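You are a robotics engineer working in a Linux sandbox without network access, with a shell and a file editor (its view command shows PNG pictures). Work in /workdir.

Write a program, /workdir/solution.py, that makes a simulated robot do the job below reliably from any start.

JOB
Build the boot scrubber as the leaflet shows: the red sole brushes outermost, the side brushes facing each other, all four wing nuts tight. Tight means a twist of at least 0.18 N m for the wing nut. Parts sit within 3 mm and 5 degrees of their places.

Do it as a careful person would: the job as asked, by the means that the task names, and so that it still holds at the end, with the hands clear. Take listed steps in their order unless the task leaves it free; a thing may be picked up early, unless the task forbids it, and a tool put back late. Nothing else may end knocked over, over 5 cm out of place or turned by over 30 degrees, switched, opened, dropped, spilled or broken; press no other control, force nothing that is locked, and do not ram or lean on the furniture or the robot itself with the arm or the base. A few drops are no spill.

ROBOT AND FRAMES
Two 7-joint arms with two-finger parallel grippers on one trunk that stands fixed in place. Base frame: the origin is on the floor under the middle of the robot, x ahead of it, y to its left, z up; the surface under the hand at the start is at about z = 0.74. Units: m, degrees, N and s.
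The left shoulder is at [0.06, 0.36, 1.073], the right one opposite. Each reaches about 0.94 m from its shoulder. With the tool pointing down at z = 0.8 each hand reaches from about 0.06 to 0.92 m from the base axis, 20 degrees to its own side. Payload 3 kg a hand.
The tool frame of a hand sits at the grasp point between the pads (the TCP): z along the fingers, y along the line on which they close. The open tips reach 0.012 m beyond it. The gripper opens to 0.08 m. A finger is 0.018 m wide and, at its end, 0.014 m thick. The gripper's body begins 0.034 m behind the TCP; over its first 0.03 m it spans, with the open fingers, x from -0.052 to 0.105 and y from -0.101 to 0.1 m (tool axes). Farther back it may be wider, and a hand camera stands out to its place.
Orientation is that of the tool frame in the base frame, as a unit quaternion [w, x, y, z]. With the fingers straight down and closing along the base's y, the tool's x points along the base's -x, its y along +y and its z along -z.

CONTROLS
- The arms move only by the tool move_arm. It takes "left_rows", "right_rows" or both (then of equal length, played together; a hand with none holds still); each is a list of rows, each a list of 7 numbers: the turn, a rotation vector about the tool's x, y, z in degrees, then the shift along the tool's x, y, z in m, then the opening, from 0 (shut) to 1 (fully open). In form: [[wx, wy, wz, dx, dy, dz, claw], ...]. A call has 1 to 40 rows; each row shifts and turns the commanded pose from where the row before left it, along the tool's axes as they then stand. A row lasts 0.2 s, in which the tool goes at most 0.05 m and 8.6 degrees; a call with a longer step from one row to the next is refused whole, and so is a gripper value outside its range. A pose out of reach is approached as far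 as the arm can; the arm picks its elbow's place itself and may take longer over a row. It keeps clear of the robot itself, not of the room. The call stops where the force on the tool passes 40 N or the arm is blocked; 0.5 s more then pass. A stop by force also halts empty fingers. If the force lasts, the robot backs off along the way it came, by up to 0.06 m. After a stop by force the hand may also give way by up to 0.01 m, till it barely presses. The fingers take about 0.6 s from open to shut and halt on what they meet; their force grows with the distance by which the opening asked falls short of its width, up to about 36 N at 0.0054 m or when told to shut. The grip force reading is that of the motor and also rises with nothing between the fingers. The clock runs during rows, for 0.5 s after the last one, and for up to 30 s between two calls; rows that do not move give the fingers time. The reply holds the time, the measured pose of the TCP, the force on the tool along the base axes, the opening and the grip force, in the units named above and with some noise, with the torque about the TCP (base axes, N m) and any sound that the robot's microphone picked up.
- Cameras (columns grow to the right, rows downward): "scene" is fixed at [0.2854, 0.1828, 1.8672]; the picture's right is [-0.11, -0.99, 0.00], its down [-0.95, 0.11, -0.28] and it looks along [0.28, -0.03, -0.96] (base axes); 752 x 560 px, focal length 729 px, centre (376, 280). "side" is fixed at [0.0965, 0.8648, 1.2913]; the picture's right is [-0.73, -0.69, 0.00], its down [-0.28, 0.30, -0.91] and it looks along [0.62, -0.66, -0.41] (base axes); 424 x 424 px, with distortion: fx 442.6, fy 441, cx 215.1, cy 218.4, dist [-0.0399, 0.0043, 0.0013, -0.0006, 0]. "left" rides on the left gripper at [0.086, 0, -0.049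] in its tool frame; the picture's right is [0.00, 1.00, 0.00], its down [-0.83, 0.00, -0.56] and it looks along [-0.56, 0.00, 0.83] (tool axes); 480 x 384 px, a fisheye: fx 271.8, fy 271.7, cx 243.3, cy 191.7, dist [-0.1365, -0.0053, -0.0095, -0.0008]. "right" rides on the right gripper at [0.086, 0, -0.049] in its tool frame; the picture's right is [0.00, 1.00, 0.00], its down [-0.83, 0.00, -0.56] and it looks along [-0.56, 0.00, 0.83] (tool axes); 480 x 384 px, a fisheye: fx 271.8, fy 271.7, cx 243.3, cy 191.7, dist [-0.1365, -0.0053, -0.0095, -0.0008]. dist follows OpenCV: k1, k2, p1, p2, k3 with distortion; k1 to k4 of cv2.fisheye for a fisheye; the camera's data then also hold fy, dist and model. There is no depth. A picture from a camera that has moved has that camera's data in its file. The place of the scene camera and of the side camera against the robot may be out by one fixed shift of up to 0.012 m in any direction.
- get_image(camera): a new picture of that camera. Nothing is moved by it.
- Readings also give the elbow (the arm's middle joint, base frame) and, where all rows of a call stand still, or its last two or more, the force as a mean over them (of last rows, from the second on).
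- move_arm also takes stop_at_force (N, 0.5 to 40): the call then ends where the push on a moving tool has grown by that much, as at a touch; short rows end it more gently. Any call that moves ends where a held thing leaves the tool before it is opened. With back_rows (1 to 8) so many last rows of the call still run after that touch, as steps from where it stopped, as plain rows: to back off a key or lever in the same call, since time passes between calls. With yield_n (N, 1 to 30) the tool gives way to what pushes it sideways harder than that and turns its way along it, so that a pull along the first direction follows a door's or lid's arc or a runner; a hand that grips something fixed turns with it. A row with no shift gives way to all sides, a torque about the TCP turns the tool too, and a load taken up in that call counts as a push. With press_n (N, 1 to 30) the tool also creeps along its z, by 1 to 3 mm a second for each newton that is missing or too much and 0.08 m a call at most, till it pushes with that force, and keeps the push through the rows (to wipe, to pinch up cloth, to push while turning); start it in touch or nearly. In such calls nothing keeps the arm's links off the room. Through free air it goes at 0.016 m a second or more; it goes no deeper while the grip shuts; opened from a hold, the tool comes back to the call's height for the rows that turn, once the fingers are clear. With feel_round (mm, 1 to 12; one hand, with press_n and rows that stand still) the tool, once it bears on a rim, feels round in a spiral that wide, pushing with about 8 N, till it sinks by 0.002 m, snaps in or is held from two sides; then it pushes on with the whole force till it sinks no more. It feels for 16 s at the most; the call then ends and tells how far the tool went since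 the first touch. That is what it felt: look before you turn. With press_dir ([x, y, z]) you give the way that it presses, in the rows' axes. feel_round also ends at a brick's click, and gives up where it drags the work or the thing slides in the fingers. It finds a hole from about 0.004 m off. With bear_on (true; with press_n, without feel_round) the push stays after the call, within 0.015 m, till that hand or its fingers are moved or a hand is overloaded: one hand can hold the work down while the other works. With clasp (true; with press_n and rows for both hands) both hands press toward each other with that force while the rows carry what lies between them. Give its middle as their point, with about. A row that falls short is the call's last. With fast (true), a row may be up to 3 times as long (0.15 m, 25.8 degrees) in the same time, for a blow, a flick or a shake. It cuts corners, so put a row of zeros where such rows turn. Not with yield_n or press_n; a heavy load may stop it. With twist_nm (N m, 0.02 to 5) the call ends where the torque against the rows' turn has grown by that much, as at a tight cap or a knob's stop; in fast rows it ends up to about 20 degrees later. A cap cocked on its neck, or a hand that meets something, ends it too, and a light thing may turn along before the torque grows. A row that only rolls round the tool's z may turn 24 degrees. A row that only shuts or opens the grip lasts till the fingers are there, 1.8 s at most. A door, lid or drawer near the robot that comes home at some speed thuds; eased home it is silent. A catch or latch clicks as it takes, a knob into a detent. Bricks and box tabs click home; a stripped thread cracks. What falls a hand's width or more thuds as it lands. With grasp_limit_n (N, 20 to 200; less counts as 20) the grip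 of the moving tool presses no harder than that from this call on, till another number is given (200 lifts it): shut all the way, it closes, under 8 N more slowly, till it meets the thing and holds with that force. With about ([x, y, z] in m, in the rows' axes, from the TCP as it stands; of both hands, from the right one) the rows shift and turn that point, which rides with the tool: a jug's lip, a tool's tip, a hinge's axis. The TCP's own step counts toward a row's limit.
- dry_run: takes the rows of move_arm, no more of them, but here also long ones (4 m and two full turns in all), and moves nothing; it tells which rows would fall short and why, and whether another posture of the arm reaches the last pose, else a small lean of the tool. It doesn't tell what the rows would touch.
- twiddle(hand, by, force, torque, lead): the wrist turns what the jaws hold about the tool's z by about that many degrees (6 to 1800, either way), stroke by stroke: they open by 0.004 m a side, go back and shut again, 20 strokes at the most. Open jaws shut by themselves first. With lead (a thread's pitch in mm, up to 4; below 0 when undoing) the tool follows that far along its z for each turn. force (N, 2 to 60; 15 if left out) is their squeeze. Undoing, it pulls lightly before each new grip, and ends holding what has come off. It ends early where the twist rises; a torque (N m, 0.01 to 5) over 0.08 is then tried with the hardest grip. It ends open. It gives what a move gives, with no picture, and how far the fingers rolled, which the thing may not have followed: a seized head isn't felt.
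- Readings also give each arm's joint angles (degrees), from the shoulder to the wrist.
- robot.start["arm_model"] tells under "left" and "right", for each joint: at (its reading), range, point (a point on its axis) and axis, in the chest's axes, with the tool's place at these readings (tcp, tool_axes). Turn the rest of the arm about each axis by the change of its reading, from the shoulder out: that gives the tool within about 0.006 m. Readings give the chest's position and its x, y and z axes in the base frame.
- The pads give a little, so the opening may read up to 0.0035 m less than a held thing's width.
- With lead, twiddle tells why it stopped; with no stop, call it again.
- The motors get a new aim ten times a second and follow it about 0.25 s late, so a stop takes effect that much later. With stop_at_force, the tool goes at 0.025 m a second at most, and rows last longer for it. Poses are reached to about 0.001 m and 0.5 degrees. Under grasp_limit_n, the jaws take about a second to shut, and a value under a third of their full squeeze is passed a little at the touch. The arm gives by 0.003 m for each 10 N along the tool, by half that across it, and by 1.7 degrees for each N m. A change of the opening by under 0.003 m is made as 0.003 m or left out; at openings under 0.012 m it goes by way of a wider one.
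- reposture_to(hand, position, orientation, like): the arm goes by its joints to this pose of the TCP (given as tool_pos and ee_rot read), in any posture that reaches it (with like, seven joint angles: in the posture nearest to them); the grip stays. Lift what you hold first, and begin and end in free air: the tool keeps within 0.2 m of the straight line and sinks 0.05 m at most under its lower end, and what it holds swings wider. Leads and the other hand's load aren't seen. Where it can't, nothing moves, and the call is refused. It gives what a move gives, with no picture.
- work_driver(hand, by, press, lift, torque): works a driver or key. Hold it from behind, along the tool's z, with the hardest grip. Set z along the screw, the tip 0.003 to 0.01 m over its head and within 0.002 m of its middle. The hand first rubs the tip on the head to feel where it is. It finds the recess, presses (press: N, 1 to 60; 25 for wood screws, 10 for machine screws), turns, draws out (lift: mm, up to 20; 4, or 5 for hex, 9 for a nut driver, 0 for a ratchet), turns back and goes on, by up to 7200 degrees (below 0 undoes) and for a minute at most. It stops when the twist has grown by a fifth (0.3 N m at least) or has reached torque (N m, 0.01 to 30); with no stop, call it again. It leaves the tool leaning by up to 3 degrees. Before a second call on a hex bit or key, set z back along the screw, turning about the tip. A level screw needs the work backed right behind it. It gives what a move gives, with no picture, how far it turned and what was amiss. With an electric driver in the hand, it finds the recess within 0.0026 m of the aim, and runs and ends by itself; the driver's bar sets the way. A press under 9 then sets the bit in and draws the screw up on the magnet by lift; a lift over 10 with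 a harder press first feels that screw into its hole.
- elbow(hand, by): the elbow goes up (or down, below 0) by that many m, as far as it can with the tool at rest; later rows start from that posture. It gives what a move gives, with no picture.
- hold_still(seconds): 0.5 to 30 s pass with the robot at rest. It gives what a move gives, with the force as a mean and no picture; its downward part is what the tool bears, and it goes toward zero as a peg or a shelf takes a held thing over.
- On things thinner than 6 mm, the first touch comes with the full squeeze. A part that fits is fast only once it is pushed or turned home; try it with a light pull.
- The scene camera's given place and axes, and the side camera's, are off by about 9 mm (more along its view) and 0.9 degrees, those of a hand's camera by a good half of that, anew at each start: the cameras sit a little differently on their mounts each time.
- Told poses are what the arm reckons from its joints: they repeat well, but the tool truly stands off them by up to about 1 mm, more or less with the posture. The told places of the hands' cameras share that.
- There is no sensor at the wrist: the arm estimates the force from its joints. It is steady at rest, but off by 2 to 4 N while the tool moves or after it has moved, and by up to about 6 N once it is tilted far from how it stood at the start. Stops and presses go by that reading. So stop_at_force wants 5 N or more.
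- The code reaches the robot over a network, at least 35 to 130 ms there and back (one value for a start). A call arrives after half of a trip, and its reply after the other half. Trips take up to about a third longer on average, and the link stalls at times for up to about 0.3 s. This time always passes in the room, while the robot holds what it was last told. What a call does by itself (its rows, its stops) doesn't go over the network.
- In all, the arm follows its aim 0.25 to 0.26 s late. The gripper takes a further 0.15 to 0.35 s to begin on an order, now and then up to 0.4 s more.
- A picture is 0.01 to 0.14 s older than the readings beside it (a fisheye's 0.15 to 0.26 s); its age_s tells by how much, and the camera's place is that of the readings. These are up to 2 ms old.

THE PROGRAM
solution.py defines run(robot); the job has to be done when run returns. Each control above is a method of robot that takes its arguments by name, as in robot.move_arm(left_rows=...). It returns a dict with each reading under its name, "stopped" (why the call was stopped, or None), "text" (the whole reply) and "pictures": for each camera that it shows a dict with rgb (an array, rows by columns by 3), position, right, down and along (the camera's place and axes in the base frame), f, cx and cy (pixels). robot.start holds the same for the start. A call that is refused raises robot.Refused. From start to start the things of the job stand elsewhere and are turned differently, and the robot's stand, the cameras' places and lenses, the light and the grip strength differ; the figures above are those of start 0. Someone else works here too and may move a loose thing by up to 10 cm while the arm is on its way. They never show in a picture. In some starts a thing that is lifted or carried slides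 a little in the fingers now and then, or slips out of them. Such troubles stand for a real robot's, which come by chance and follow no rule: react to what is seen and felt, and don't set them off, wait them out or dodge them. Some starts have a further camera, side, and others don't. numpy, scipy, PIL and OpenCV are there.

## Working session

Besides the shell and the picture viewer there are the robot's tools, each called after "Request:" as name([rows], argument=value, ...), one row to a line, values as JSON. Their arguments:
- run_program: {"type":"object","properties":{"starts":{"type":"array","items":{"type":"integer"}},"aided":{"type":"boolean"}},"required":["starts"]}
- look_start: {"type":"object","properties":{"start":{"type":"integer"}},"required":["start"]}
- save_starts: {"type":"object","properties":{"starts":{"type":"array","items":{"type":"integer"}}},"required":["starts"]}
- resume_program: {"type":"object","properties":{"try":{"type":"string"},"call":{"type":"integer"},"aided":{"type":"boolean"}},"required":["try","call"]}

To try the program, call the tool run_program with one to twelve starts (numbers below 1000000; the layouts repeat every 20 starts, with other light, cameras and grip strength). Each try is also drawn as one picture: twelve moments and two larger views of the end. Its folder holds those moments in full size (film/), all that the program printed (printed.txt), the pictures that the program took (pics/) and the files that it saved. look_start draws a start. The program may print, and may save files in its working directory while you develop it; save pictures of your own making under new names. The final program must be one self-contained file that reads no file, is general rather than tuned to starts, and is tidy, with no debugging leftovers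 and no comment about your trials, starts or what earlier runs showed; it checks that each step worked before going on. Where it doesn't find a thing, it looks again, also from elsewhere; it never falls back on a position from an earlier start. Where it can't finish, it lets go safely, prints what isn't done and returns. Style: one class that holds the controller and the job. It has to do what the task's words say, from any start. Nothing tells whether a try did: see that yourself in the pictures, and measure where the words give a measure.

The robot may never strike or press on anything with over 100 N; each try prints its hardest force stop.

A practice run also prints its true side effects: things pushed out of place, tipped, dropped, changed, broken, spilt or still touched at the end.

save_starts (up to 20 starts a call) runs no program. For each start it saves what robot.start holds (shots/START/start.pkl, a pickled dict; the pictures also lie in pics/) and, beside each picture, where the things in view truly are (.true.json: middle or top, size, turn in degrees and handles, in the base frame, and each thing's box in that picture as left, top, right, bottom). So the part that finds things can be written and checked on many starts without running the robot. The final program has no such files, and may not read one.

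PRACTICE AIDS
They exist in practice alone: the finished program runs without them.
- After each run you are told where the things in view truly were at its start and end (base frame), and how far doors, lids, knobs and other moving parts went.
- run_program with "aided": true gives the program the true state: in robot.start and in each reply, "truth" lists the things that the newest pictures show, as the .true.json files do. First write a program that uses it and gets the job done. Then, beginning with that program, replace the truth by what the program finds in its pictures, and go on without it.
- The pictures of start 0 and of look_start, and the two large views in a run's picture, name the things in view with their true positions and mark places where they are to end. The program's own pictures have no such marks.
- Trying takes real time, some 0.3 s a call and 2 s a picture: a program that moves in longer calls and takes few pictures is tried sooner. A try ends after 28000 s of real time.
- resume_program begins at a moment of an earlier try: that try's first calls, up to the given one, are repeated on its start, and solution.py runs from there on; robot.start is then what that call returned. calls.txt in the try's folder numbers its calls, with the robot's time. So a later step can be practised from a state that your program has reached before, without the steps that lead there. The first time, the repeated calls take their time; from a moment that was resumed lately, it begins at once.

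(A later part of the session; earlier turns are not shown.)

```bash
cd /workdir && cat src/f_grips.py src/k_motion.py
```

```text
# ---------------------------------------------------------------- grips, and room for the hand

# Pairs of a choice and its cost: clearance around the hand, how deep on the pads a part sits, and how much wider
# than the part the fingers open (all in mm).
CLEARANCES = ((7, 0.5), (4, 1.5), (2, 4), (1, 12), (0, np.inf))
DEPTHS = ((11, 0), (8, 0.2), (6, 0.5), (4.4, 1), (3.2, 2), (2.2, 6))
SLACKS = ((16, 0), (10, 1), (6, 3), (4, 6))
GRIP_HEIGHT = {YELLOW: 11, RED: 11, BAR: 7, SPACER: 14, SIDE: 24, NUT: 7.5}


def outline(solids, spacing):
    """Points on the edges of solids and on those of their faces that look along z."""
    faces = face_rows(solids, int(sum(body.hull.area for body in solids) / (spacing * MM) ** 2))
    return np.vstack([faces[faces[:, 8] > 0.3, :3], faces[::8, :3], *(body.corners for body in solids)])


PALM_POINTS = outline(HAND_SOLIDS, 4)


@lru_cache(maxsize=None)
def hand_points(opening, width):
    """Points on the hand with its fingers opened by so many mm, and on the way of their tips to another width."""
    fingers = finger_solids(opening * MM)
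    tips = [(x, side * y, FINGER_TIP / MM) for x in np.linspace(-9, 9, 7) for side in (1, -1)
            for y in np.linspace(width / 2 + 0.5, opening / 2 + 14, 9)]
    return np.vstack([PALM_POINTS, edge_rows(fingers, 3)[:, :3], *(body.corners for body in fingers), np.array(tips) * MM])


def room_maps(heights):
    return [(widened(heights, radius) + (2 if radius else 0.2) * MM, cost) for radius, cost in CLEARANCES]


def crowding(maps, points):
    """The cost of how near points come to what stands on the table."""
    cost = 0
    for heights, price in maps:
        points = points[points[:, 2] < heights[cells(points)]]
        if len(points) == 0:
            break
        cost = price
    return cost


def upright(thing):
    """That one of the thing's equivalent poses in which it stands most nearly upright."""
    return max((thing.pose @ symmetry for symmetry in thing.model.symmetries), key=lambda placed: round(placed[2, 2], 3))


def tilt_of(thing):
    return angle_between(upright(thing)[:3, 2], Z)


def hold_on(kind, up, closing, along=0.0, pitch=0.0, depth=11.0):
    """The tool's pose in a part's frame when it comes from one side of the part and closes along a direction."""
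    contact = SHAPES[kind].middle.copy()
    if kind == NUT and abs(closing[2]) < 0.5:
        contact[2] = (13 if abs(closing[0]) > 0.5 else GRIP_HEIGHT[NUT]) * MM
    elif up[2] > 0.9:
        contact[2] = GRIP_HEIGHT[kind] * MM
    elif abs(closing[2]) > 0.5 and kind != NUT:
        contact += 5.7 * MM * up
    down = unit(closing * (up @ closing) - up)
    aside = max(0, 9 - depth) * np.clip(pitch / 35, -1, 1) * MM
    return (pose(contact, np.column_stack([np.cross(closing, down), closing, down])) @ shift(x=along) @ turn(Y, pitch)
            @ shift(aside, 0, depth * MM - FINGER_TIP))


def grips(thing):
    """The ways to take hold of a thing, the plainest first. The fingers may come rolled, and then turn it straight."""
    placed, long = upright(thing), is_long(thing.kind)
    up = placed[:3, :3].T @ (upright_axis(placed) if upright_axis(placed)[2] > 0.9 else Z)
    closings = [side * axis for axis in np.eye(3) for side in (1, -1) if abs(axis @ up) < 0.45 and thing.model.size @ axis < 0.07]
    if thing.kind == SPACER and up[2] > 0.9:
        closings = list(circle(0, 0, 0, 1))
    alongs = [(step * 14 * MM, max(step, -3 * step)) for step in range(-4, 5)] if long else [(0, 0)]
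    pitches = [(pitch, abs(pitch) / 10) for pitch in (0, 12, -12, 24, -24) + (() if long else (36, 42))]
    rolls = [(roll, abs(roll)) for roll in ((0, 7, -7, 14, -14) if long else (0,))]
    for choices in sorted(product(alongs, pitches, DEPTHS, rolls), key=lambda choices: sum(cost for _, cost in choices)):
        (along, pitch, depth, roll), costs = zip(*choices)
        for closing in closings:
            hold = hold_on(thing.kind, up, closing, along, pitch, depth)
            yield Record(held=thing_at(thing.kind, inverse(hold)), tool=placed @ hold @ turn(X, roll), cost=sum(costs),
                         width=round(np.ptp(thing.model.corners @ closing) / MM))
    if not long:
        yield from sorted(pinches(thing), key=lambda grip: grip.cost)


def pinches(thing):
    """The ways to take a small thing just as it lies, by two points of it that face each other well within the pads."""
    points = apply(thing.pose, np.vstack([thing.model.points, thing.model.corners]))
    for yaw, pitch in product(range(0, 360, 10), (0, 8, -8, 16, -16, 24, -24)):
        over = pose(middle_of(thing)) @ turn(Z, yaw) @ DOWN @ turn(Y, pitch)
        for along, depth in product(range(-9, 10, 3), range(-4, 8)):
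            tool = over @ shift(along * MM, 0, depth * MM - FINGER_TIP)
            local = apply(inverse(tool), points)
            insets = np.minimum(9 * MM - np.abs(local[:, 0]), FINGER_TIP - local[:, 2]) / MM
            ends = np.flatnonzero(insets > 0)[np.argsort(local[insets > 0, 1])]
            if len(ends) > 1 and insets[ends[[0, -1]]].min() > 1.8:
                (a, b), inset = local[ends[[0, -1]]], insets[ends[[0, -1]]].min()
                if angle_between(b - a, Y) < 30 and b[1] - a[1] > 8 * MM:
                    tool = tool @ shift(y=(a[1] + b[1]) / 2)
                    yield Record(held=thing_at(thing.kind, inverse(tool) @ thing.pose), tool=tool, width=round((b[1] - a[1]) / MM),
                                 cost=11 + angle_between(b - a, Y) / 5 + 10 / inset + abs(pitch) / 10)


def landing(held, width):
    """The cost and the pose, over the origin of the table's top, with which the tool best sets a held part down."""
    options = []
    for pitch in range(-30, 49, 6):
        tool = turn(Y, pitch) @ DOWN
        part = thing_at(held.kind, tool @ held.pose)
        tilt, bottom = tilt_of(part), lowest(part.model, part.pose)
        fall = max(0, bottom + 2.5 * MM - apply(tool, hand_points(width, width))[:, 2].min())
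        askew = angle_between(upright_axis(part.pose), Z) * (5 if is_long(held.kind) else 1)
        cost = 20 * round(tilt / 90) + (askew / 10) ** 2 + fall / MM + abs(pitch) / 30
        options.append((cost, pose([*-middle_of(part)[:2], fall - bottom]) @ tool))
    return min(options, key=lambda option: option[0])


def can_pass_over(held):
    """Whether a long part is held level and far enough towards one end for the other hand to take the other."""
    return is_long(held.kind) and abs(held.pose[0, 0]) > 0.995 and middle_of(held)[0] < -40 * MM


def is_at(thing, seat):
    """Whether a part is where a pose would have it, as nearly as pictures tell."""
    if is_long(thing.kind):
        corners = thing.model.solids[0].corners
        return any(np.abs(apply(inverse(seat) @ thing.pose @ symmetry, corners) - corners).max() < 4 * MM for symmetry in thing.model.symmetries)
    offset = (inverse(seat) @ upright(thing))[:3, 3]
    return np.hypot(*offset[:2]) < 3 * MM and -3 * MM < offset[2] < (8 if thing.kind == NUT else 3) * MM and tilt_of(thing) < 12


def gap_between(thing, other):
    """About how far apart two things lie."""
    points = apply(inverse(other.pose) @ thing.pose, np.vstack([thing.model.points, thing.model.corners]))
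    return min(depth_in(body, points).min() for body in other.model.solids)


# ---------------------------------------------------------------- the controller and the job

SIDES = {"left": 1, "right": -1}
OTHER = {"left": "right", "right": "left"}
CARRYING_HEIGHT = 0.91
PARKED_JOINTS = [-27, -30, 0, 155, 0, 60, -27]
AROUND_WINGS = 0.046
TIGHT = 0.35
TRIES = 12


class Scrubber:
    """The controller of both arms and the job that they do. A step that fails raises RuntimeError."""

    def __init__(self, robot):
        self.robot, self.troubles = robot, (RuntimeError, robot.Refused)
        self.reading = robot.start
        chest = pose(robot.start["chest position"], np.transpose(robot.start["chest axes"]))
        self.shoulder = {hand: apply(chest, np.array(robot.start["arm_model"][hand]["point"][0])) for hand in HANDS}
        self.aim = {hand: self.tool(hand) for hand in HANDS}
        self.opening = {hand: OPENING for hand in HANDS}
        self.mount = {hand: NOMINAL_MOUNT for hand in HANDS}
        self.held = {hand: None for hand in HANDS}
        self.wood = {}
        self.ground, self.table = TABLE, None
        self.base, self.base_seen_by = None, None
        self.scenery, self.loose, self.fitted = [], [], []
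        self.surveys, self.surveyed, self.failures = 0, False, 0
        self.failed_grips, self.false_finds = [], []

    # ------------------------------------------------------------ the arms

    def tool(self, hand):
        """The measured pose of the tool."""
        w, x, y, z = self.reading[hand + "_ee_rot"]
        return pose(self.reading[hand + "_tool_pos"], Rotation.from_quat([x, y, z, w]).as_matrix())

    def width(self, hand):
        return self.reading[hand + "_width"]

    def azimuth(self, hand, point):
        return heading(point - self.shoulder[hand])

    def yaw_and_lean(self, hand, tool):
        """The tool's yaw, wound as the wrist can take it, and its lean from straight down."""
        x, y, z, w = Rotation.from_matrix(tool[:3, :3] @ DOWN[:3, :3].T).as_quat()
        middle = self.azimuth(hand, tool[:3, 3]) + WRIST_MIDDLE[hand]
        yaw = middle + (np.degrees(2 * np.arctan2(z, w)) - middle + 180) % 360 - 180
        return yaw, 2 * np.arctan2(np.hypot(x, y), np.hypot(z, w)) * unit(np.array([w * x + z * y, w * y - z * x, 0]))

    def spare_reach(self, hand, tool):
        """How much further the arm could stretch at this pose."""
        flange = tool[:3, 3] - WRIST_BACK * tool[:3, 2] - self.shoulder[hand]
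        along = flange @ tool[:3, 2]
        return ARM_LENGTH - np.hypot(along, np.linalg.norm(flange - along * tool[:3, 2]) - WRIST_ASIDE)

    def forearm_roll(self, hand, tool):
        """About how far the forearm rolls for this pose, in degrees: far where the tool leans out as much as the forearm."""
        flange = tool[:3, 3] - WRIST_BACK * tool[:3, 2] - self.shoulder[hand]
        forearm = turn(Z, heading(flange)) @ turn(Y, 130 - 122 * np.hypot(*flange[:2]))
        _, aside, up = tool[:3, 2] @ forearm[:3, :3]
        return abs(heading((-up, aside)))

    def strain(self, hand, tool):
        """The cost of a pose for an arm: it grows towards the arm's limits and is infinite beyond them."""
        spare = self.spare_reach(hand, tool)
        if spare < 4 * MM:
            return np.inf
        yaw, lean = self.yaw_and_lean(hand, tool)
        yaw -= self.azimuth(hand, tool[:3, 3])
        wind = WRIST_RANGE - abs(yaw - WRIST_MIDDLE[hand])
        crossed = max(0, -SIDES[hand] * tool[1, 3] - 0.05)
        return np.inf if wind < 8 else (200 * max(0, 0.03 - spare) + max(0, 40 - wind) / 10 + abs(yaw) / 180
                                        + np.linalg.norm(lean) + 10 * crossed + np.clip(self.forearm_roll(hand, tool) - 40, 0, 70) / 8)

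    def poses_along(self, hand, goals, step=0.045, swing=8.0):
        """The aim and the poses, so many m and degrees apart, that lead from it through the goals."""
        poses = [self.aim[hand]]
        for goal in goals:
            start = poses[-1]
            (yaw0, lean0), (yaw1, lean1) = self.yaw_and_lean(hand, start), self.yaw_and_lean(hand, goal)
            turned = abs(yaw1 - yaw0) + np.degrees(np.linalg.norm(lean1 - lean0))
            count = int(np.ceil(max(distance(start, goal) / step, turned / swing) - 1e-6))
            poses += [pose(start[:3, 3] + t * (goal[:3, 3] - start[:3, 3])) @ turn(Z, yaw0 + t * (yaw1 - yaw0))
                      @ nudge([0, 0, 0, *(lean0 + t * (lean1 - lean0))]) @ DOWN for t in np.arange(1, count + 1) / count]
        return poses

    def rows(self, hand, poses):
        claw = min(1.0, self.opening[hand] / OPENING)
        return [[*map(float, rotation_vector(a, b)), *map(float, (inverse(a) @ b)[:3, 3]), claw] for a, b in zip(poses, poses[1:])]

    def play(self, hand, poses, **options):
        """Runs the rows from the aim through the poses, and tells whether a touch or a twist ended them."""
        for first in range(0, len(poses) - 1, 40):
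            part = poses[first:first + 41]
            self.reading = self.robot.move_arm(**{hand + "_rows": self.rows(hand, part)}, **options)
            short = any("out of reach" in key for key in self.reading)
            halted = self.reading["stopped"] or short
            self.aim[hand] = self.tool(hand) if halted or "press_n" in options else part[-1]
            if self.held[hand] and (self.width(hand) < 3 * MM or "left the tool" in (self.reading["stopped"] or "")):
                kind, self.held[hand] = self.held[hand].kind, None
                raise RuntimeError(f"the {kind} slipped out of the {hand} hand")
            if short or halted and not options:
                raise RuntimeError(f"the {hand} arm fell short of its aim ({self.reading['stopped'] or 'out of reach'})")
            if halted:
                return True
        return False

    def move(self, hand, *goals, **pace):
        """Moves through free air and comes to rest; what the arm is then off is taken into the aim."""
        poses = self.poses_along(hand, goals, **pace)
        self.play(hand, poses + poses[-1:] * 2)
        aim, tool = self.aim[hand], self.tool(hand)
        gain = 1.0 if distance(aim, tool) > 1.5 * MM or angle(aim, tool) > 1 else 0.3
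        self.aim[hand] = aim @ nudge(gain * np.array([*(inverse(aim) @ tool)[:3, 3], *np.radians(rotation_vector(aim, tool))]))

    def feel_towards(self, hand, goal, force=8):
        """Moves slowly till the goal or a touch, and tells how far from the goal it ended."""
        touched = self.play(hand, self.poses_along(hand, [goal], 3 * MM), stop_at_force=force)
        return distance(self.aim[hand], goal) if touched else 0.0

    def set_fingers(self, hand, opening):
        self.opening[hand] = opening
        self.play(hand, [self.aim[hand]] * 2)

    def can_move(self, hand, *goals):
        rows = self.rows(hand, self.poses_along(hand, goals, 0.2, 40))
        return not rows or "fall short" not in self.robot.dry_run(**{hand + "_rows": rows})["text"]

    def outer_points(self, hand):
        """Points on the hand and on what it holds, in the tool's frame."""
        held, opening = self.held[hand], round(max(self.width(hand), self.opening[hand]) / MM)
        points = hand_points(opening, opening)
        return np.vstack([points, apply(held.pose, np.vstack([held.model.points, held.model.corners]))]) if held else points

    def route(self, hand, goal):
        """The stations on a clear way to a goal: straight, or else up, across as far back as is needed, and down."""
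        heights, points = widened(self.heights(), 12), self.outer_points(hand)

        def is_clear(poses):
            swept = apply(np.array(poses), points)
            return (swept[..., 2] > heights[cells(swept)] + 12 * MM).all()

        if not self.held[hand] and is_clear(self.poses_along(hand, [goal], 0.015, 5)):
            return [goal]
        for back, height in product((0, 0.05, 0.1, 0.16, 0.24), (CARRYING_HEIGHT, CARRYING_HEIGHT + 0.05)):
            start, end = (shift(z=max(0, height - tool[2, 3])) @ tool for tool in (self.aim[hand], goal))
            limit = max(start[0, 3], end[0, 3]) - back
            stations = [start, *(shift(x=min(0, limit - tool[0, 3])) @ tool for tool in (start, end)), end]
            if is_clear(self.poses_along(hand, stations, 0.015, 5)[len(self.poses_along(hand, [start], 0.015, 5)) - 1:]):
                break
        return [*stations, goal]

    def travel(self, hand, goal):
        self.move(hand, *self.route(hand, goal))

    def winding(self, hand):
        """How far the upper arm or the forearm has wound up, in degrees."""
        joints = np.abs(self.reading[hand + "_joint angles"])
        return max(joints[2], joints[4] - 50)

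    def park(self, hand):
        """Takes a hand out of the way and unwinds its arm; one that is caught at its joints' ends goes there by its joints."""
        place = shift(0.33, SIDES[hand] * 0.5, 1.05) @ DOWN
        if distance(self.aim[hand], place) > 0.02:
            if self.can_move(hand, *self.route(hand, place)):
                self.travel(hand, place)
            else:
                with suppress(RuntimeError):
                    self.feel_towards(hand, shift(z=max(0.01, 1.0 - self.aim[hand][2, 3])) @ self.aim[hand], 20)
        if distance(self.aim[hand], place) > 0.02 or self.winding(hand) > 15:
            with suppress(self.robot.Refused):
                self.reading = self.robot.reposture_to(hand=hand, position=place[:3, 3].tolist(), orientation=[0, 0, 1, 0], like=PARKED_JOINTS)
                self.aim[hand] = self.tool(hand)

    def get_ready(self, hand):
        """Makes room for a hand to work, with its arm unwound and its fingers, if they are empty, out of its camera's way."""
        self.park(OTHER[hand])
        if self.winding(hand) > 40:
            self.park(hand)
        if not self.held[hand]:
            self.opening[hand] = OPENING

    # ------------------------------------------------------------ looking

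    def assembly(self):
        return [self.base] + [thing_at(part.kind, self.base.pose @ part.pose) for part in self.fitted] if self.base else []

    def things(self):
        return self.assembly() + self.scenery + [thing for thing in self.loose if thing.merit > 0.33]

    def heights(self, left_out=None):
        return height_map([thing for thing in self.things() if thing is not left_out], self.ground)

    def look(self, hand):
        """A new view from a hand that stands still."""
        view = make_view(self.robot.get_image(camera=hand)["pictures"][hand], self.tool(hand), self.mount[hand], self.width(hand))
        if self.held[hand]:
            view.held = [(self.held[hand].model.solids, view.tool @ self.held[hand].pose)]
        if hand in self.wood:
            read_colours(view, self.wood[hand])
        return view

    def viewpoint(self, hand, target, back, swing):
        """A tool pose in reach that shows a point from that far, swung so many degrees from the arm's own direction."""
        for pitch in (0, -5, -10):
            attitude = turn(Z, self.azimuth(hand, target) - SIDES[hand] * swing) @ turn(Y, pitch) @ DOWN
            camera = attitude @ NOMINAL_MOUNT @ turn(X, 7)
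            tool = pose(target - back * camera[:3, 2] - camera[:3, 3]) @ attitude
            if self.spare_reach(hand, tool) > 0.015:
                break
        while self.spare_reach(hand, tool) < 0.015:
            tool = pose(0.005 * unit(self.shoulder[hand] - tool[:3, 3])) @ tool
        return tool

    def look_at(self, hand, thing, back, swings):
        """A view of a thing with the first of these swings, and from about so far, that is clear and unhidden."""
        heights, points = widened(self.heights(), 12), self.outer_points(hand)
        target, surface = middle_of(thing), apply(thing.pose, thing.model.patches[:100:3, :3])
        blockers = [] if thing is self.base else solids_of(neighbours(thing, self.things()))
        options = []
        for (rank, swing), further in product(enumerate(swings), (0, 0.03, 0.06, 0.12)):
            tool = self.viewpoint(hand, target, back + further, swing)
            eye, swept = (tool @ NOMINAL_MOUNT)[:3, 3], apply(tool, points)
            hidden = sum(hidden_by(solids, apply(inverse(where), eye), apply(inverse(where), surface + MM * Z)).mean() for solids, where in blockers)
            touching = (swept[:, 2] < heights[cells(swept)] + 12 * MM).any()
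            options.append((rank + 30 * further + 15 * hidden + 100 * touching, tool))
        self.travel(hand, min(options, key=lambda option: option[0])[1])
        return self.look(hand)

    def look_around(self, hand, thing, back):
        """Two views of a thing from different sides."""
        self.get_ready(hand)
        return [self.look_at(hand, thing, back, swings) for swings in ((0, -20, 20), (75, -75, 100))]

    def scan(self, hand):
        """Views of the hand's half of the table, from other places than the last time."""
        ahead, inward, height, yaw = ((0, 0, 1.02, 0), (0.04, 0.06, 0.97, 20), (-0.05, -0.05, 1.05, -20))[self.surveys % 3]
        self.get_ready(hand)
        views = []
        for x, y in ((0.42, 0.44), (0.70, 0.44), (0.70, 0.13), (0.42, 0.13)):
            self.travel(hand, shift(x + ahead, SIDES[hand] * (y - inward), height) @ turn(Z, SIDES[hand] * yaw) @ turn(Y, 8) @ DOWN)
            views.append(self.look(hand))
        return views

    def find_base(self, views):
        spot = spot_base(views)
        if self.base and angle(spot, self.base.pose) > 90:
            spot = spot @ turn(Z, 180)
        found = fit_base(views, spot, self.fitted)
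        if found.merit < 0.25:
            raise RuntimeError("the base is not to be seen")
        self.base, self.base_seen_by = found, None

    def calibrate_cameras(self, scans):
        """Finds how each camera truly sits on its hand, from views of the base and of the hand's own fingers."""
        fingers = {}
        for hand, views in scans.items():
            fingers[hand] = Record(**{**vars(views[0]), "gradient": gradient_of(np.mean([view.rgb for view in views], axis=0))})
            self.mount[hand] = mount_from_fingers(fingers[hand])
            self.wood[hand] = np.median([wood_colour(view.rgb) for view in views], axis=0)
            for view in views:
                view.camera = view.tool @ self.mount[hand]
                read_colours(view, self.wood[hand])
        self.find_base(scans["left"] + scans["right"])
        for hand in ("right", "left"):
            self.get_ready(hand)
            views = scans[hand] + [self.look_at(hand, self.base, 0.26, [swing]) for swing in (-75, 0, 75)]
            self.mount[hand], self.base.pose = calibrate(views, fingers[hand], self.mount[hand], self.base.pose)
            for view in views:
                view.camera = view.tool @ self.mount[hand]
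            if edge_support(views, self.base.model, self.base.pose) < 0.4:
                self.wood = {}
                raise RuntimeError(f"the {hand} camera's pictures of the base do not agree")

    def survey(self):
        """Looks over the whole table and finds everything on it anew."""
        scans = {hand: self.scan(hand) for hand in HANDS}
        views = scans["left"] + scans["right"]
        self.surveys += 1
        if self.wood and self.base:
            self.find_base(views)
        else:
            self.calibrate_cameras(scans)
        self.table = table_top(views)
        self.scenery, self.loose = sorted_out(views, self.base, self.assembly()[1:], self.table)
        self.ground = cloth_heights(views, self.things(), self.table)
        self.surveyed = True

    def measure_base(self, hand):
        """Takes the base's pose anew with the hand that is to work on it, and gives the views."""
        views = self.look_around(hand, self.base, 0.25)
        found = fit_base(views, self.base.pose, self.fitted, neighbours(self.base, self.loose))
        self.note("base", hand, show(inverse(self.base.pose) @ found.pose), found.merit)
        if found.merit < 0.35:
            raise RuntimeError("the base is not where it was")
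        self.base, self.base_seen_by = found, hand
        return views

    def sight_at(self, views, kind, seat):
        """The part as the views show it: on a seat, unless it clearly fits better somewhere above that."""
        model, blockers = SHAPES[kind], solids_of(thing for thing in self.assembly() if distance(thing.pose, seat) > 7 * MM)
        spin, span = (1, 0.01) if kind in (YELLOW, RED) else (1 if is_long(kind) else 15, (TABLE + STUD_TOP + 4 * MM - seat[2, 3]) / 2)
        stiffness = springs((1, 1, 0.05), (0.05, 0.05, spin), seat)
        fits = [judged(views, kind, refine(views, model, seat @ turn(Z, yaw), stiffness, (2, 1, 1), blockers), blockers)
                for yaw in (range(0, 180, 15) if kind == NUT else [0])]
        seat = max(fits, key=merit_of).pose
        for start in (seat, slid(views, model, shift(z=span) @ seat, Z, span, blockers)):
            placed = refine(views, model, start, springs((2, 2, 4), (1, 2, 2 * spin), seat), (3, 2, 1, 1), blockers)
            if placed[2, 3] > seat[2, 3] - MM:
                fits.append(judged(views, kind, placed, blockers, 0.9))
        self.note("sight", kind, *[(round(f.merit, 2), show(inverse(seat) @ f.pose)) for f in sorted(fits, key=merit_of)[:-3:-1]])
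        return max(fits, key=merit_of)

    def check_sole_brushes(self, views):
        """Makes sure that the sole brushes, which nothing holds down yet, are still in their slots."""
        for part in self.fitted:
            found = self.sight_at(views, part.kind, self.base.pose @ part.pose)
            if found.merit < 0.33 or not is_at(found, self.base.pose @ part.place):
                self.fitted = [other for other in self.fitted if other is not part]
                raise RuntimeError(f"a {part.kind} has left its slot")

    def inspect(self, hand, thing):
        """Takes a loose part's pose anew from close by, with that of the mat next to it, and gives the views."""
        views = self.look_around(hand, thing, 0.2 if is_long(thing.kind) else 0.16)
        for mat in neighbours(thing, self.scenery):
            if mat.kind == MAT:
                mat.pose = refine(views, mat.model, mat.pose, springs((1, 1, 0.01), (0.01, 0.01, 0.2)), (5, 3, 2, 1), solids_of(self.loose))
        others = neighbours(thing, self.things())
        found = fit_again(views, thing, others, 15 * MM)
        if is_unclear(found):
            self.note("unclear", found.merit, show(found.pose))
            views += [self.look_at(hand, thing, 0.13, swings) for swings in ((40, 130, 20), (-70, -45, -100))]
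            found = fit_again(views, found, others, 10 * MM)
        self.note("inspect", thing.kind, found.merit, show(found.pose), "moved", distance(found.pose, thing.pose) / MM)
        if found.merit < (0.28 if self.doubts(thing) else 0.38):
            self.false_finds.append(middle_of(thing))
            raise RuntimeError(f"the {thing.kind} is not where it was")
        thing.pose, thing.merit = found.pose, max(found.merit, 0.38)
        return views

    def doubts(self, thing):
        """How often a part has been sought in vain where this one is thought to lie."""
        return sum(np.linalg.norm(middle_of(thing) - point) < 12 * MM for point in self.false_finds)

    def check_hold(self, hand):
        """Looks at the part in the hand, takes up where it has slid to, if it has, and gives the view."""
        view, held = self.look(hand), self.held[hand]
        expected, stiffness = view.tool @ held.pose, springs((3, 0.1, 3), (0.1, 5, 0.1), view.tool)
        views = [Record(**{**vars(view), "held": []})]
        fits = [refine(views, held.model, expected, stiffness, reaches) for reaches in ((2, 1, 1), (12, 8, 5, 3, 2, 1, 1))]
        near, far = (judged(views, held.kind, placed) for placed in fits)
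        found = far if far.merit > 1.1 * near.merit else near
        self.note("hold", held.kind, near.merit, far.merit, show(inverse(view.tool) @ found.pose @ inverse(held.pose)))
        if found.merit < 0.32 and not is_long(held.kind):
            raise RuntimeError(f"the {held.kind} sits askew in the {hand} hand")
        if np.linalg.norm(middle_of(found) - apply(expected, held.model.middle)) > 2 * MM or angle(found.pose, expected) > (1.5 if is_long(held.kind) else 5):
            held.pose = inverse(view.tool) @ found.pose
        return view
```

```bash
cd /workdir && cat src/m_job.py; cat tools/mk.sh
```

```text
    # ------------------------------------------------------------ planning

    def cost_at(self, hand, tool, maps, width, slacks=SLACKS):
        """The cost of having the hand here around something so many mm wide, and the best opening for it."""
        cost = self.strain(hand, tool)
        if cost == np.inf:
            return cost, None
        cost += 15 * sum(distance(tool, failed) < 8 * MM and angle(tool, failed) < 15 for failed in self.failed_grips)
        options = []
        for slack, price in slacks:
            opening = min(width + slack, 80)
            options.append((cost + price + crowding(maps, apply(tool, hand_points(opening, width))), opening * MM))
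            if options[-1][0] == cost + price:
                break
        return min(options)

    def plan_fitting(self, hand, grip, place, maps):
        """The best way to bring a part in this grip to its place: its seat, how far above that to let go, and the opening."""
        held, best = grip.held, Record(cost=np.inf)
        if held.pose[2, 2] > (-0.99 if held.kind == NUT else -0.9) or held.kind == NUT and grip.width > 15:
            return best
        if is_long(held.kind):
            spins = [symmetry for symmetry in held.model.symmetries if symmetry[2, 2] > 0]
        elif held.kind == NUT:
            spins = [turn(Z, self.stroke_start(hand, place) - heading((self.base.pose @ place @ inverse(held.pose) @ inverse(DOWN))[:3, 0]))]
        else:
            spins = [turn(Z, degrees) for degrees in range(0, 360, 30)]
        falls = {YELLOW: (0, 3), RED: (0, 3), NUT: (4,)}.get(held.kind, (0, 5, 10, 15, 20, 25, 30, 40))
        for spin in spins:
            tool = self.base.pose @ place @ spin @ inverse(held.pose)
            for fall in falls:
                if 0.1 * fall + self.strain(hand, tool) >= best.cost:
                    break
                cost, opening = self.cost_at(hand, shift(z=fall * MM) @ tool, maps, grip.width, ((10, 0), (6, 0.5), (4, 1)))
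                if cost + 0.1 * fall < best.cost:
                    best = Record(cost=cost + 0.1 * fall, seat=place @ spin, fall=fall * MM, opening=opening, tool=tool)
        return best

    def plan_ending(self, hand, grip, thing, place, maps):
        """The cost of what follows a grip, and the fitting if the part can go straight to its place."""
        fitting = self.plan_fitting(hand, grip, place, maps) if place is not None else Record(cost=np.inf)
        aside = 25 + landing(grip.held, grip.width)[0]
        if tilt_of(thing) > 45 and can_pass_over(grip.held):
            aside = 30
        return (fitting.cost, fitting) if fitting.cost < aside else (aside, None)

    def plan(self, thing, place, hands=HANDS):
        """The cheapest way to pick a thing up for its place, or with no place just to set it aside."""
        maps, endings = room_maps(self.heights(thing)), {}
        best = Record(cost=np.inf, hand=self.nearest_hand(thing), fitting=None, tight=True)
        cheapest_ending = 0 if tilt_of(thing) < 45 and place is not None else 25
        for grip in grips(thing):
            if grip.cost + cheapest_ending + 2 >= best.cost:
                break
            for hand in hands:
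                key = hand, grip.width, (grip.held.pose[:3, 2:].round(4) + 0.0).tobytes()
                if key not in endings and self.spare_reach(hand, grip.tool) > 0:
                    endings[key] = self.plan_ending(hand, grip, thing, place, maps)
                cost, fitting = endings.get(key, (np.inf, None))
                if grip.cost + cost < best.cost:
                    price, opening = self.cost_at(hand, grip.tool, maps, grip.width)
                    if grip.cost + cost + price < best.cost:
                        best = Record(cost=grip.cost + cost + price, hand=hand, grip=grip, opening=opening, fitting=fitting,
                                      tight=price - self.strain(hand, grip.tool) > 11)
        best.thing, best.place = thing, place
        if best.fitting:
            best.fitting.seat = inverse(self.base.pose) @ best.fitting.tool @ best.grip.held.pose
        return best

    def nearest_hand(self, thing):
        return min(HANDS, key=lambda hand: np.linalg.norm(middle_of(thing) - self.shoulder[hand]))

    def choose(self, kind, place):
        """The plan for the next pick: of whatever lies on the base, or else of the handiest part of this kind."""
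        strays = [thing for thing in neighbours(self.base, self.loose) if not self.doubts(thing)
                  and (np.abs(apply(inverse(self.base.pose), middle_of(thing))[:2]) < self.base.model.size[:2] / 2).all()]
        plans = [plan for plan in (self.plan(thing, None) for thing in strays) if plan.cost < np.inf]
        plans = plans or [self.plan(thing, place) for thing in self.loose if thing.kind == kind]
        if not plans:
            raise RuntimeError(f"no {kind} is to be seen")
        return min(plans, key=lambda plan: min(plan.cost, 99) + 100 * (self.doubts(plan.thing) + (plan.thing.merit < 0.42)))

    # ------------------------------------------------------------ handling parts

    def close_on(self, hand, held, width, leeway=3):
        """Shuts the fingers on something that should be so many mm wide."""
        self.set_fingers(hand, 0)
        if self.width(hand) < 4 * MM or abs(self.width(hand) / MM + 1 - width) > leeway:
            self.set_fingers(hand, min(OPENING, self.width(hand) + 0.01))
            raise RuntimeError(f"the {hand} hand did not close as it should")
        self.held[hand] = held

    def release(self, hand, opening):
        self.held[hand] = None
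        self.set_fingers(hand, opening)

    def rise(self, hand, height):
        """Goes straight up out of a tight place."""
        if self.feel_towards(hand, shift(z=height) @ self.aim[hand], 20):
            raise RuntimeError(f"the {hand} hand is caught")

    def pick(self, plan, views):
        hand, thing, tool = plan.hand, plan.thing, plan.grip.tool
        points = apply(tool, hand_points(round(plan.opening / MM), 0))
        above = (widened(self.heights(), 8)[cells(points)] - points[:, 2]).max() + 13 * MM
        self.failed_grips.append(tool)
        if not self.can_move(hand, *self.route(hand, shift(z=above) @ tool), tool, shift(z=CARRYING_HEIGHT - tool[2, 3]) @ tool):
            raise RuntimeError(f"the {hand} arm cannot take the {thing.kind} that way")
        self.opening[hand] = plan.opening
        self.travel(hand, shift(z=above) @ tool)
        last, blockers = self.look(hand), solids_of(neighbours(thing, self.things()))
        placed = refine([*views, last], thing.model, thing.pose, springs((2, 2, 0.05), (0.05, 0.05, 2)), (2, 1), blockers)
        merit = judged([last], thing.kind, placed, blockers).merit
        self.note("last look", merit, show(placed @ inverse(thing.pose) @ pose(thing.pose[:3, 3]) - pose(thing.pose[:3, 3]) + np.eye(4)))
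        if merit < 0.25:
            raise RuntimeError(f"the {thing.kind} has moved")
        tool = placed @ inverse(thing.pose) @ tool
        if self.feel_towards(hand, tool) > 2 * MM:
            raise RuntimeError(f"something is in the way of the fingers at the {thing.kind}")
        off = (inverse(self.tool(hand)) @ tool)[:3, 3] * [1, 0, 1]
        self.close_on(hand, thing_at(thing.kind, pose(off) @ plan.grip.held.pose), plan.grip.width, 3 if plan.fitting or is_long(thing.kind) else 20)
        self.loose = [other for other in self.loose if other is not thing]
        self.rise(hand, 0.02)
        self.failed_grips.pop()

    def lay_down(self, hand):
        """Sets the held part on a free spot of the table, as upright as the grip allows."""
        held, width, heights = self.held[hand], round(self.width(hand) / MM), self.heights()
        maps, landed = room_maps(heights), landing(held, width)[1]
        level = (heights < MAT_TOP + MM) & (widened(heights, 1) < heights + 0.1 * MM) & self.table
        room = cv2.distanceTransform(level.astype(np.uint8), cv2.DIST_L2, 3)[::20, ::20].ravel() * MM
        spots = map_points(heights, 20).reshape(-1, 3)
        costs = 10 * np.linalg.norm(spots[:, :2] - [0.62, SIDES[hand] * 0.28], axis=1) + 300 * np.maximum(0, held.model.size.max() / 2 + 0.06 - room)
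        tools = [(k, pose(spots[k]) @ turn(Z, yaw) @ landed) for k in np.argsort(costs)[:40] for yaw in range(0, 360, 30)]
        options = [(costs[k] + self.cost_at(hand, tool, maps, width, [(20, 0)])[0], spots[k, 2], tool) for k, tool in tools]
        for cost, floor, tool in sorted(options, key=lambda option: option[0])[:20]:
            if cost < np.inf and self.can_move(hand, *self.route(hand, shift(z=0.015) @ tool), tool, shift(z=0.12) @ tool):
                break
        else:
            raise RuntimeError(f"there is no room to set the {held.kind} down")
        self.travel(hand, shift(z=0.015) @ tool)
        self.feel_towards(hand, tool, 6)
        placed = tipped(held.model, self.tool(hand) @ held.pose, Z)
        self.release(hand, min(OPENING, (width + 20) * MM))
        self.loose.append(thing_at(held.kind, shift(z=floor - lowest(held.model, placed)) @ placed))
        self.rise(hand, 0.02)

    def set_aside_a_neighbour(self, thing):
        """Takes away a loose part that crowds this one, and tells whether there was one to take."""
        for other in sorted(neighbours(thing, self.loose), key=lambda other: gap_between(thing, other)):
            if gap_between(thing, other) < 0.03:
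                plan = self.plan(other, None)
                if not plan.tight:
                    views = self.inspect(plan.hand, other)
                    plan = self.plan(other, None, [plan.hand])
                if not plan.tight:
                    self.pick(plan, views)
                    self.lay_down(plan.hand)
                    return True
        return False

    def push_free(self, hand, thing):
        """Pushes a part that lies awkwardly away from what it lies against, with the side of the shut fingers."""
        heights, corners, middle = self.heights(thing), apply(thing.pose, thing.model.corners), middle_of(thing)
        maps, around, options = room_maps(heights), widened(heights, 15), [(np.inf, None, None)]
        for way, floor, yaw, pitch in product(circle(0, 0, 0, 1), (TABLE, MAT_TOP), range(0, 360, 90), (0, 12, -12)):
            attitude = turn(Z, heading(way) + yaw) @ DOWN @ turn(Y, pitch)
            tips = apply(attitude, np.vstack([body.corners for body in finger_solids(0)[::3]]))
            behind = ((middle - corners) @ way).max() + (tips @ way).max() + 4 * MM
            start = pose([*(middle - behind * way)[:2], floor + 2.2 * MM - tips[:, 2].min()]) @ attitude
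            swept = corners + np.linspace(0, 0.03, 7)[:, None, None] * way
            blocked = heights[cells(swept)] > swept[..., 2] + 3 * MM
            if corners[:, 2].max() > floor + 4.5 * MM and (blocked <= blocked[0]).all() and not blocked[-1].any():
                cost = max(self.cost_at(hand, pose(part * way) @ start, maps, 0, [(0, 0)])[0] for part in (0, 0.02, 0.04))
                cramped = (around[cells(swept[-1])] > corners[:, 2].min() + 3 * MM).mean()
                options.append((cost + 30 * cramped + 100 * (~self.table[cells(swept[-1])]).mean(), start, way))
        cost, start, way = min(options, key=lambda option: option[0])
        self.note("push", cost, way)
        if cost == np.inf:
            self.false_finds.append(middle)
            raise RuntimeError(f"no hand gets at the {thing.kind}")
        self.failed_grips.append(start)
        self.opening[hand] = 0
        self.travel(hand, shift(z=0.025) @ start)
        if self.feel_towards(hand, start) > 2 * MM:
            raise RuntimeError(f"something is in the way of the fingers at the {thing.kind}")
        self.feel_towards(hand, pose(0.04 * way) @ start)
        thing.pose = pose(0.03 * way) @ thing.pose
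        self.rise(hand, 0.025)

    def pass_over(self, giver):
        """Hands a long part to the other hand, which takes it from a quarter turn nearer its top."""
        taker, held = OTHER[giver], self.held[giver]
        along, up, closing = held.pose[:3, :3].round()
        up = up * np.sign(up[2] + 0.1 * up[1])
        sides = [unit(Z + SIDES[hand] * Y) for hand in (taker, giver)]
        attitude = np.column_stack([*sides, np.cross(*sides)]) @ np.array([up, -closing, np.cross(closing, up)])
        placed = pose((0.48, 0, 0.98), attitude) @ pose(-held.model.middle)
        holds = [hold_on(held.kind, up, side * closing, 0.104 + middle_of(held)[0], depth=8) for side in (1, -1)]
        hold = min(holds, key=lambda hold: hold[:3, 0] @ along)
        width = round(held.model.size @ np.abs(closing) / MM)
        self.travel(giver, placed @ inverse(held.pose))
        self.check_hold(giver)
        placed = self.tool(giver) @ held.pose
        self.opening[taker] = min(OPENING, (width + 24) * MM)
        self.move(taker, placed @ hold @ shift(z=-0.2), placed @ hold @ shift(z=-0.06))
        placed = refine([self.look(taker)], held.model, placed, springs((2, 2, 0.2), (0.1, 0.1, 0.1), self.aim[taker]), (6, 4, 2, 1))
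        try:
            if self.feel_towards(taker, placed @ hold) > 2 * MM:
                raise RuntimeError(f"the {taker} hand cannot reach around the {held.kind}")
            self.close_on(taker, thing_at(held.kind, inverse(hold)), width)
            self.release(giver, min(OPENING, self.width(giver) + 0.025))
        finally:
            free = giver if self.held[taker] else taker
            self.move(free, self.aim[free] @ shift(z=-0.2))
        self.park(giver)
        self.check_hold(taker)

    def rock(self, hand):
        """Works the held part round under a light push, so that it slips off what it has caught on."""
        pushed = shift(z=-2 * MM) @ self.aim[hand]
        round_trip = [pose(0.8 * MM * way) @ pushed @ turn(Z, twist) for twist in (0, 0.5, -0.5) for way in circle(0, 0, 0, 1, 6)]
        self.play(hand, [self.aim[hand], pushed, *round_trip, pushed])

    def insert(self, hand, fitting):
        """Lowers the held part into its slot or over its studs, feeling for the way in where it stands on the rim."""
        held = self.held[hand]
        rim = (RIB_TOP if held.kind in (YELLOW, RED) else STUD_TOP) - fitting.seat[2, 3]
        entered = max(rim - 8 * MM, (rim + fitting.fall) / 2)

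        def tool(height):
            return shift(z=height) @ self.base.pose @ fitting.seat @ inverse(held.pose)

        def height():
            return self.tool(hand)[2, 3] - tool(0)[2, 3]

        for spiral in (3, 5, 5):
            if self.base_seen_by != hand:
                self.measure_base(hand)
            self.travel(hand, tool(rim + 0.025))
            view = self.check_hold(hand)
            seen = refine([view], self.base.model, self.base.pose, springs((2, 2, 0.01), (0.01, 0.01, 1)), blockers=solids_of(self.assembly()[1:]))
            support = edge_support([view], self.base.model, seen, solids_of(self.assembly()[1:]))
            self.note("hover", support, show(inverse(view.tool) @ seen @ fitting.seat @ inverse(inverse(view.tool) @ self.base.pose @ fitting.seat)))
            if support > 0.25 and distance(seen @ fitting.seat, self.base.pose @ fitting.seat) < 2.5 * MM:
                self.move(hand, tool(rim + 4 * MM), step=0.01)
                self.feel_towards(hand, tool(fitting.fall), 7)
                self.note("lowered", height() / MM, "rim", rim / MM, "fall", fitting.fall / MM)
                if height() > entered:
                    before = self.tool(hand)
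                    self.play(hand, [self.aim[hand]] * 4, press_n=7, feel_round=spiral, press_dir=(-self.aim[hand][2, :3]).tolist())
                    self.note("felt", height() / MM, show(inverse(before) @ self.tool(hand)))
                if height() < entered and distance(self.tool(hand), tool(height())) < 8 * MM:
                    break
                self.rise(hand, 0.02)
            self.base_seen_by = None
        else:
            raise RuntimeError(f"the {held.kind} does not go in")
        for _ in range(3):
            if height() > fitting.fall + 2 * MM and held.kind != NUT:
                self.rock(hand)
                self.feel_towards(hand, shift(z=fitting.fall - height()) @ self.aim[hand], 10)
                self.note("rocked", height() / MM)
        self.note("let go at", height() / MM)
        self.release(hand, fitting.opening)
        self.rise(hand, 0.025)

    def check_seat(self, hand, kind, place):
        """Counts a part as fitted if it is seen at its place, and tells whether it is; one that hangs above that is a loose one."""
        found = self.sight_at(self.measure_base(hand), kind, self.base.pose @ place @ shift(z=(kind == NUT) * THREAD))
        if found.merit < 0.38:
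            return False
        self.loose = [other for other in self.loose if distance(other.pose, found.pose) > 0.01]
        if not is_at(found, self.base.pose @ place):
            self.loose.append(found)
            return False
        local = inverse(self.base.pose @ place) @ found.pose
        seat = place @ shift(z=min(local[2, 3], THREAD)) @ turn(Z, heading(local[:3, 0])) if kind == NUT else place
        self.fitted.append(Record(kind=kind, place=place, pose=seat, tightened=0))
        return True

    # ------------------------------------------------------------ the steps

    def install(self, kind, place):
        """Fits a part of this kind, by way of the table where it has to be turned over or gripped anew."""
        for attempt in range(7):
            if self.failures and self.check_seat(self.base_seen_by or self.nearest_hand(self.base), kind, place):
                return
            plan = self.choose(kind, place)
            hand, thing = plan.hand, plan.thing
            if plan.fitting and kind == BAR and all(part.kind != BAR for part in self.fitted):
                self.check_sole_brushes(self.measure_base(hand))
            if plan.fitting and self.base_seen_by != hand:
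                self.measure_base(hand)
            views = self.inspect(hand, thing)
            plan = self.plan(thing, plan.place, [hand])
            if plan.tight and self.set_aside_a_neighbour(thing):
                continue
            if plan.cost == np.inf or is_unclear(thing) and attempt == 0 and self.failures % 3 == 2:
                self.push_free(hand, thing)
                continue
            self.note("plan", hand, plan.cost, plan.grip.cost, show(plan.grip.held.pose), plan.opening, plan.fitting and (plan.fitting.cost, plan.fitting.fall, plan.fitting.opening))
            self.pick(plan, views)
            if plan.fitting:
                self.insert(hand, plan.fitting)
                if not self.check_seat(hand, kind, place):
                    raise RuntimeError(f"the {kind} does not sit at its place")
                return
            if tilt_of(thing) > 45 and can_pass_over(self.held[hand]):
                self.pass_over(hand)
                hand = OTHER[hand]
            self.lay_down(hand)
        raise RuntimeError(f"no grip brings a {kind} to its place")

    def stroke_start(self, hand, place):
        """The tool's yaw over a stud from which the wrist can make half a turn with room to spare."""
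        return self.azimuth(hand, (self.base.pose @ place)[:3, 3]) + WRIST_MIDDLE[hand] + 90

    def tighten(self, nut):
        """Runs a wing nut down in half turns, then lets the wrist draw it tight."""
        def tool(yaw):
            return pose((self.base.pose @ nut.pose)[:3, 3] + (FINGER_TIP + 4 * MM) * Z) @ turn(Z, yaw) @ DOWN

        def wound_back():
            return tool(start + 30 - (start + 30 - heading((self.base.pose @ nut.pose)[:3, 0])) % 180)

        def follow_fingers(fall):
            height, yaw = max(0, nut.pose[2, 3] - nut.place[2, 3] - fall), heading((inverse(self.base.pose) @ self.aim[hand])[:3, 0])
            nut.pose = nut.place @ shift(z=height) @ turn(Z, yaw)
            self.set_fingers(hand, AROUND_WINGS)

        hand = min(HANDS, key=lambda hand: self.strain(hand, tool(self.stroke_start(hand, nut.place))) + 3 * (hand != self.base_seen_by))
        self.get_ready(hand)
        if self.base_seen_by != hand:
            self.measure_base(hand)
        start = self.stroke_start(hand, nut.place)
        self.opening[hand] = AROUND_WINGS
        self.travel(hand, shift(z=0.025) @ wound_back())
        if self.feel_towards(hand, wound_back()) > 2 * MM:
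            raise RuntimeError("something is in the way of the fingers at the wing nut")
        while nut.pose[2, 3] > nut.place[2, 3] + PITCH / 4:
            self.close_on(hand, None, 14)
            met = self.play(hand, self.poses_along(hand, [shift(z=-PITCH / 2) @ tool(start - 180)], swing=22.5), twist_nm=0.5)
            follow_fingers(THREAD if met else PITCH / 2)
            self.move(hand, wound_back(), swing=22.5)
        for _ in range(8):
            self.reading = self.robot.twiddle(hand=hand, by=720, lead=PITCH / MM, torque=TIGHT)
            self.aim[hand], tight = self.tool(hand), "torque asked for" in (self.reading["stopped"] or "")
            self.note("twiddle", self.reading["stopped"], self.reading["fingers rolled"], self.reading["strokes"])
            follow_fingers(THREAD)
            if tight:
                break
            self.move(hand, wound_back(), swing=22.5)
        self.rise(hand, 0.025)
        found = self.sight_at(self.measure_base(hand), NUT, self.base.pose @ nut.pose)
        local = inverse(nut.place) @ inverse(self.base.pose) @ found.pose
        nut.pose = nut.place @ turn(Z, heading(local[:3, 0]))
        if not tight or local[2, 3] > 3.5 * MM:
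            raise RuntimeError("a wing nut is not tight")
        nut.tightened += 1

    def place_for_base(self):
        """The nearest shift of the base after which both arms reach its studs and the leaflet is out of their way."""
        rim = apply(self.base.pose, self.base.model.points[self.base.model.points[:, 2] < 2 * MM])
        in_way = widened((self.heights(self.base) > TABLE + 2 * MM).astype(np.uint8), 4) | ~self.table
        tall = widened(height_map(self.scenery), 60)
        options = []
        for dx, dy in product(np.arange(0, -0.26, -0.01), np.arange(-0.12, 0.125, 0.01)):
            tools = [shift(dx, dy) @ self.base.pose @ place @ DOWN for place in PLACES[NUT]]
            short = max(0, 0.025 - min(self.spare_reach(hand, tool) for hand in HANDS for tool in tools))
            swept = rim + np.linspace(0.05, 1, 20)[:, None, None] * [dx, dy, 0]
            met = (in_way[cells(swept)] > in_way[cells(rim)]).mean()
            near = (tall[cells(swept[-1])] > TABLE + 0.02).any()
            options.append((np.hypot(dx, dy) + abs(dy) + 20 * short + 50 * met + 0.2 * near, dx, dy))
        return shift(*min(options)[1:])

    def fetch_base(self):
        """Slides the base into the reach of both arms, with the fingers spread between its ribs."""
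        move = self.place_for_base()
        self.note("fetch", show(move))
        if np.linalg.norm(move[:3, 3]) < 0.015:
            return
        maps = room_maps(self.heights())
        tools = [self.base.pose @ shift(z=0.0285) @ turn(Z, yaw) @ DOWN @ turn(Y, pitch) for yaw in (90, -90) for pitch in (0, 12, -12)]
        costs = [(min(self.cost_at(hand, tool, maps, 56, [(4, 0)])[0], 99) + self.strain(hand, tool) + self.strain(hand, move @ tool), hand, tool)
                 for hand, tool in product(HANDS, tools)]
        _, hand, tool = min(costs, key=lambda option: option[0])
        grip = inverse(self.base.pose) @ tool
        if self.base_seen_by != hand:
            self.measure_base(hand)
        tool = self.base.pose @ grip
        self.opening[hand] = 0.06
        self.travel(hand, shift(z=0.015) @ tool)
        if self.feel_towards(hand, tool) > 2 * MM:
            raise RuntimeError("something is in the way of the fingers at the base")
        self.set_fingers(hand, OPENING)
        self.play(hand, self.poses_along(hand, [move @ tool], 8 * MM))
        self.set_fingers(hand, 0.06)
        self.base.pose = self.tool(hand) @ inverse(grip)
        self.base.pose = pose([*self.base.pose[:2, 3], TABLE]) @ turn(Z, heading(self.base.pose[:3, 0]))
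        self.rise(hand, 0.02)
        self.measure_base(hand)

    def let_go(self):
        """Leaves both hands empty and above everything, setting down what they still hold."""
        for hand in HANDS:
            with suppress(*self.troubles):
                if self.held[hand]:
                    self.lay_down(hand)
            with suppress(*self.troubles):
                if self.held[hand]:
                    self.feel_towards(hand, shift(z=TABLE - self.aim[hand][2, 3]) @ self.aim[hand], 6)
            with suppress(*self.troubles):
                self.release(hand, min(OPENING, self.width(hand) + 0.006))
                self.rise(hand, max(0.005, CARRYING_HEIGHT - self.aim[hand][2, 3]))

    def steps_left(self):
        """The leaflet's steps that are still to do, in their order: what each is, and what does it."""
        steps = []
        for kind, places in PLACES.items():
            for place in places:
                part = next((part for part in self.fitted if part.place is place), None)
                if not part:
                    steps.append((f"fit a {kind}", partial(self.install, kind, place)))
                if kind == NUT and not (part and part.tightened):
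                    steps.append((f"tighten a {kind}", partial(self.tighten, part)))
        return steps + [(f"check that a {NUT} has stayed tight", partial(self.tighten, part))
                        for part in self.fitted if part.kind == NUT and part.tightened < 2]

    def build(self):
        """Works through the steps; after a failure it empties the hands, looks over the table and tries again."""
        for _ in range(12 * TRIES):
            try:
                if not self.surveyed:
                    self.survey()
                if not self.fitted:
                    self.fetch_base()
                self.steps_left()[0][1]()
                self.failures = 0
            except self.troubles as trouble:
                print(f"Could not {self.steps_left()[0][0]}: {trouble}.")
                self.failures, self.surveyed = self.failures + 1, False
                self.let_go()
            if self.failures == TRIES or not self.steps_left():
                break
        for hand in HANDS:
            with suppress(*self.troubles):
                self.park(hand)
        undone = [name for name, _ in self.steps_left()]
        print(f"Not done: {', '.join(undone)}." if undone else "The boot scrubber is built.")


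def run(robot):
    Scrubber(robot).build()
# builds the development solution.py: a frozen copy of src with the recorder
cd /workdir; cat src/[a-z]_*.py > /tmp/all.py
python - <<'P'
s=open('/tmp/all.py').read()
s=s[:s.index("def run(robot):")]+open('/workdir/tools/harness.py').read()
open('/workdir/solution.py','w').write(s)
P
python -c "import ast;ast.parse(open('/workdir/solution.py').read())" && wc -l solution.py
```

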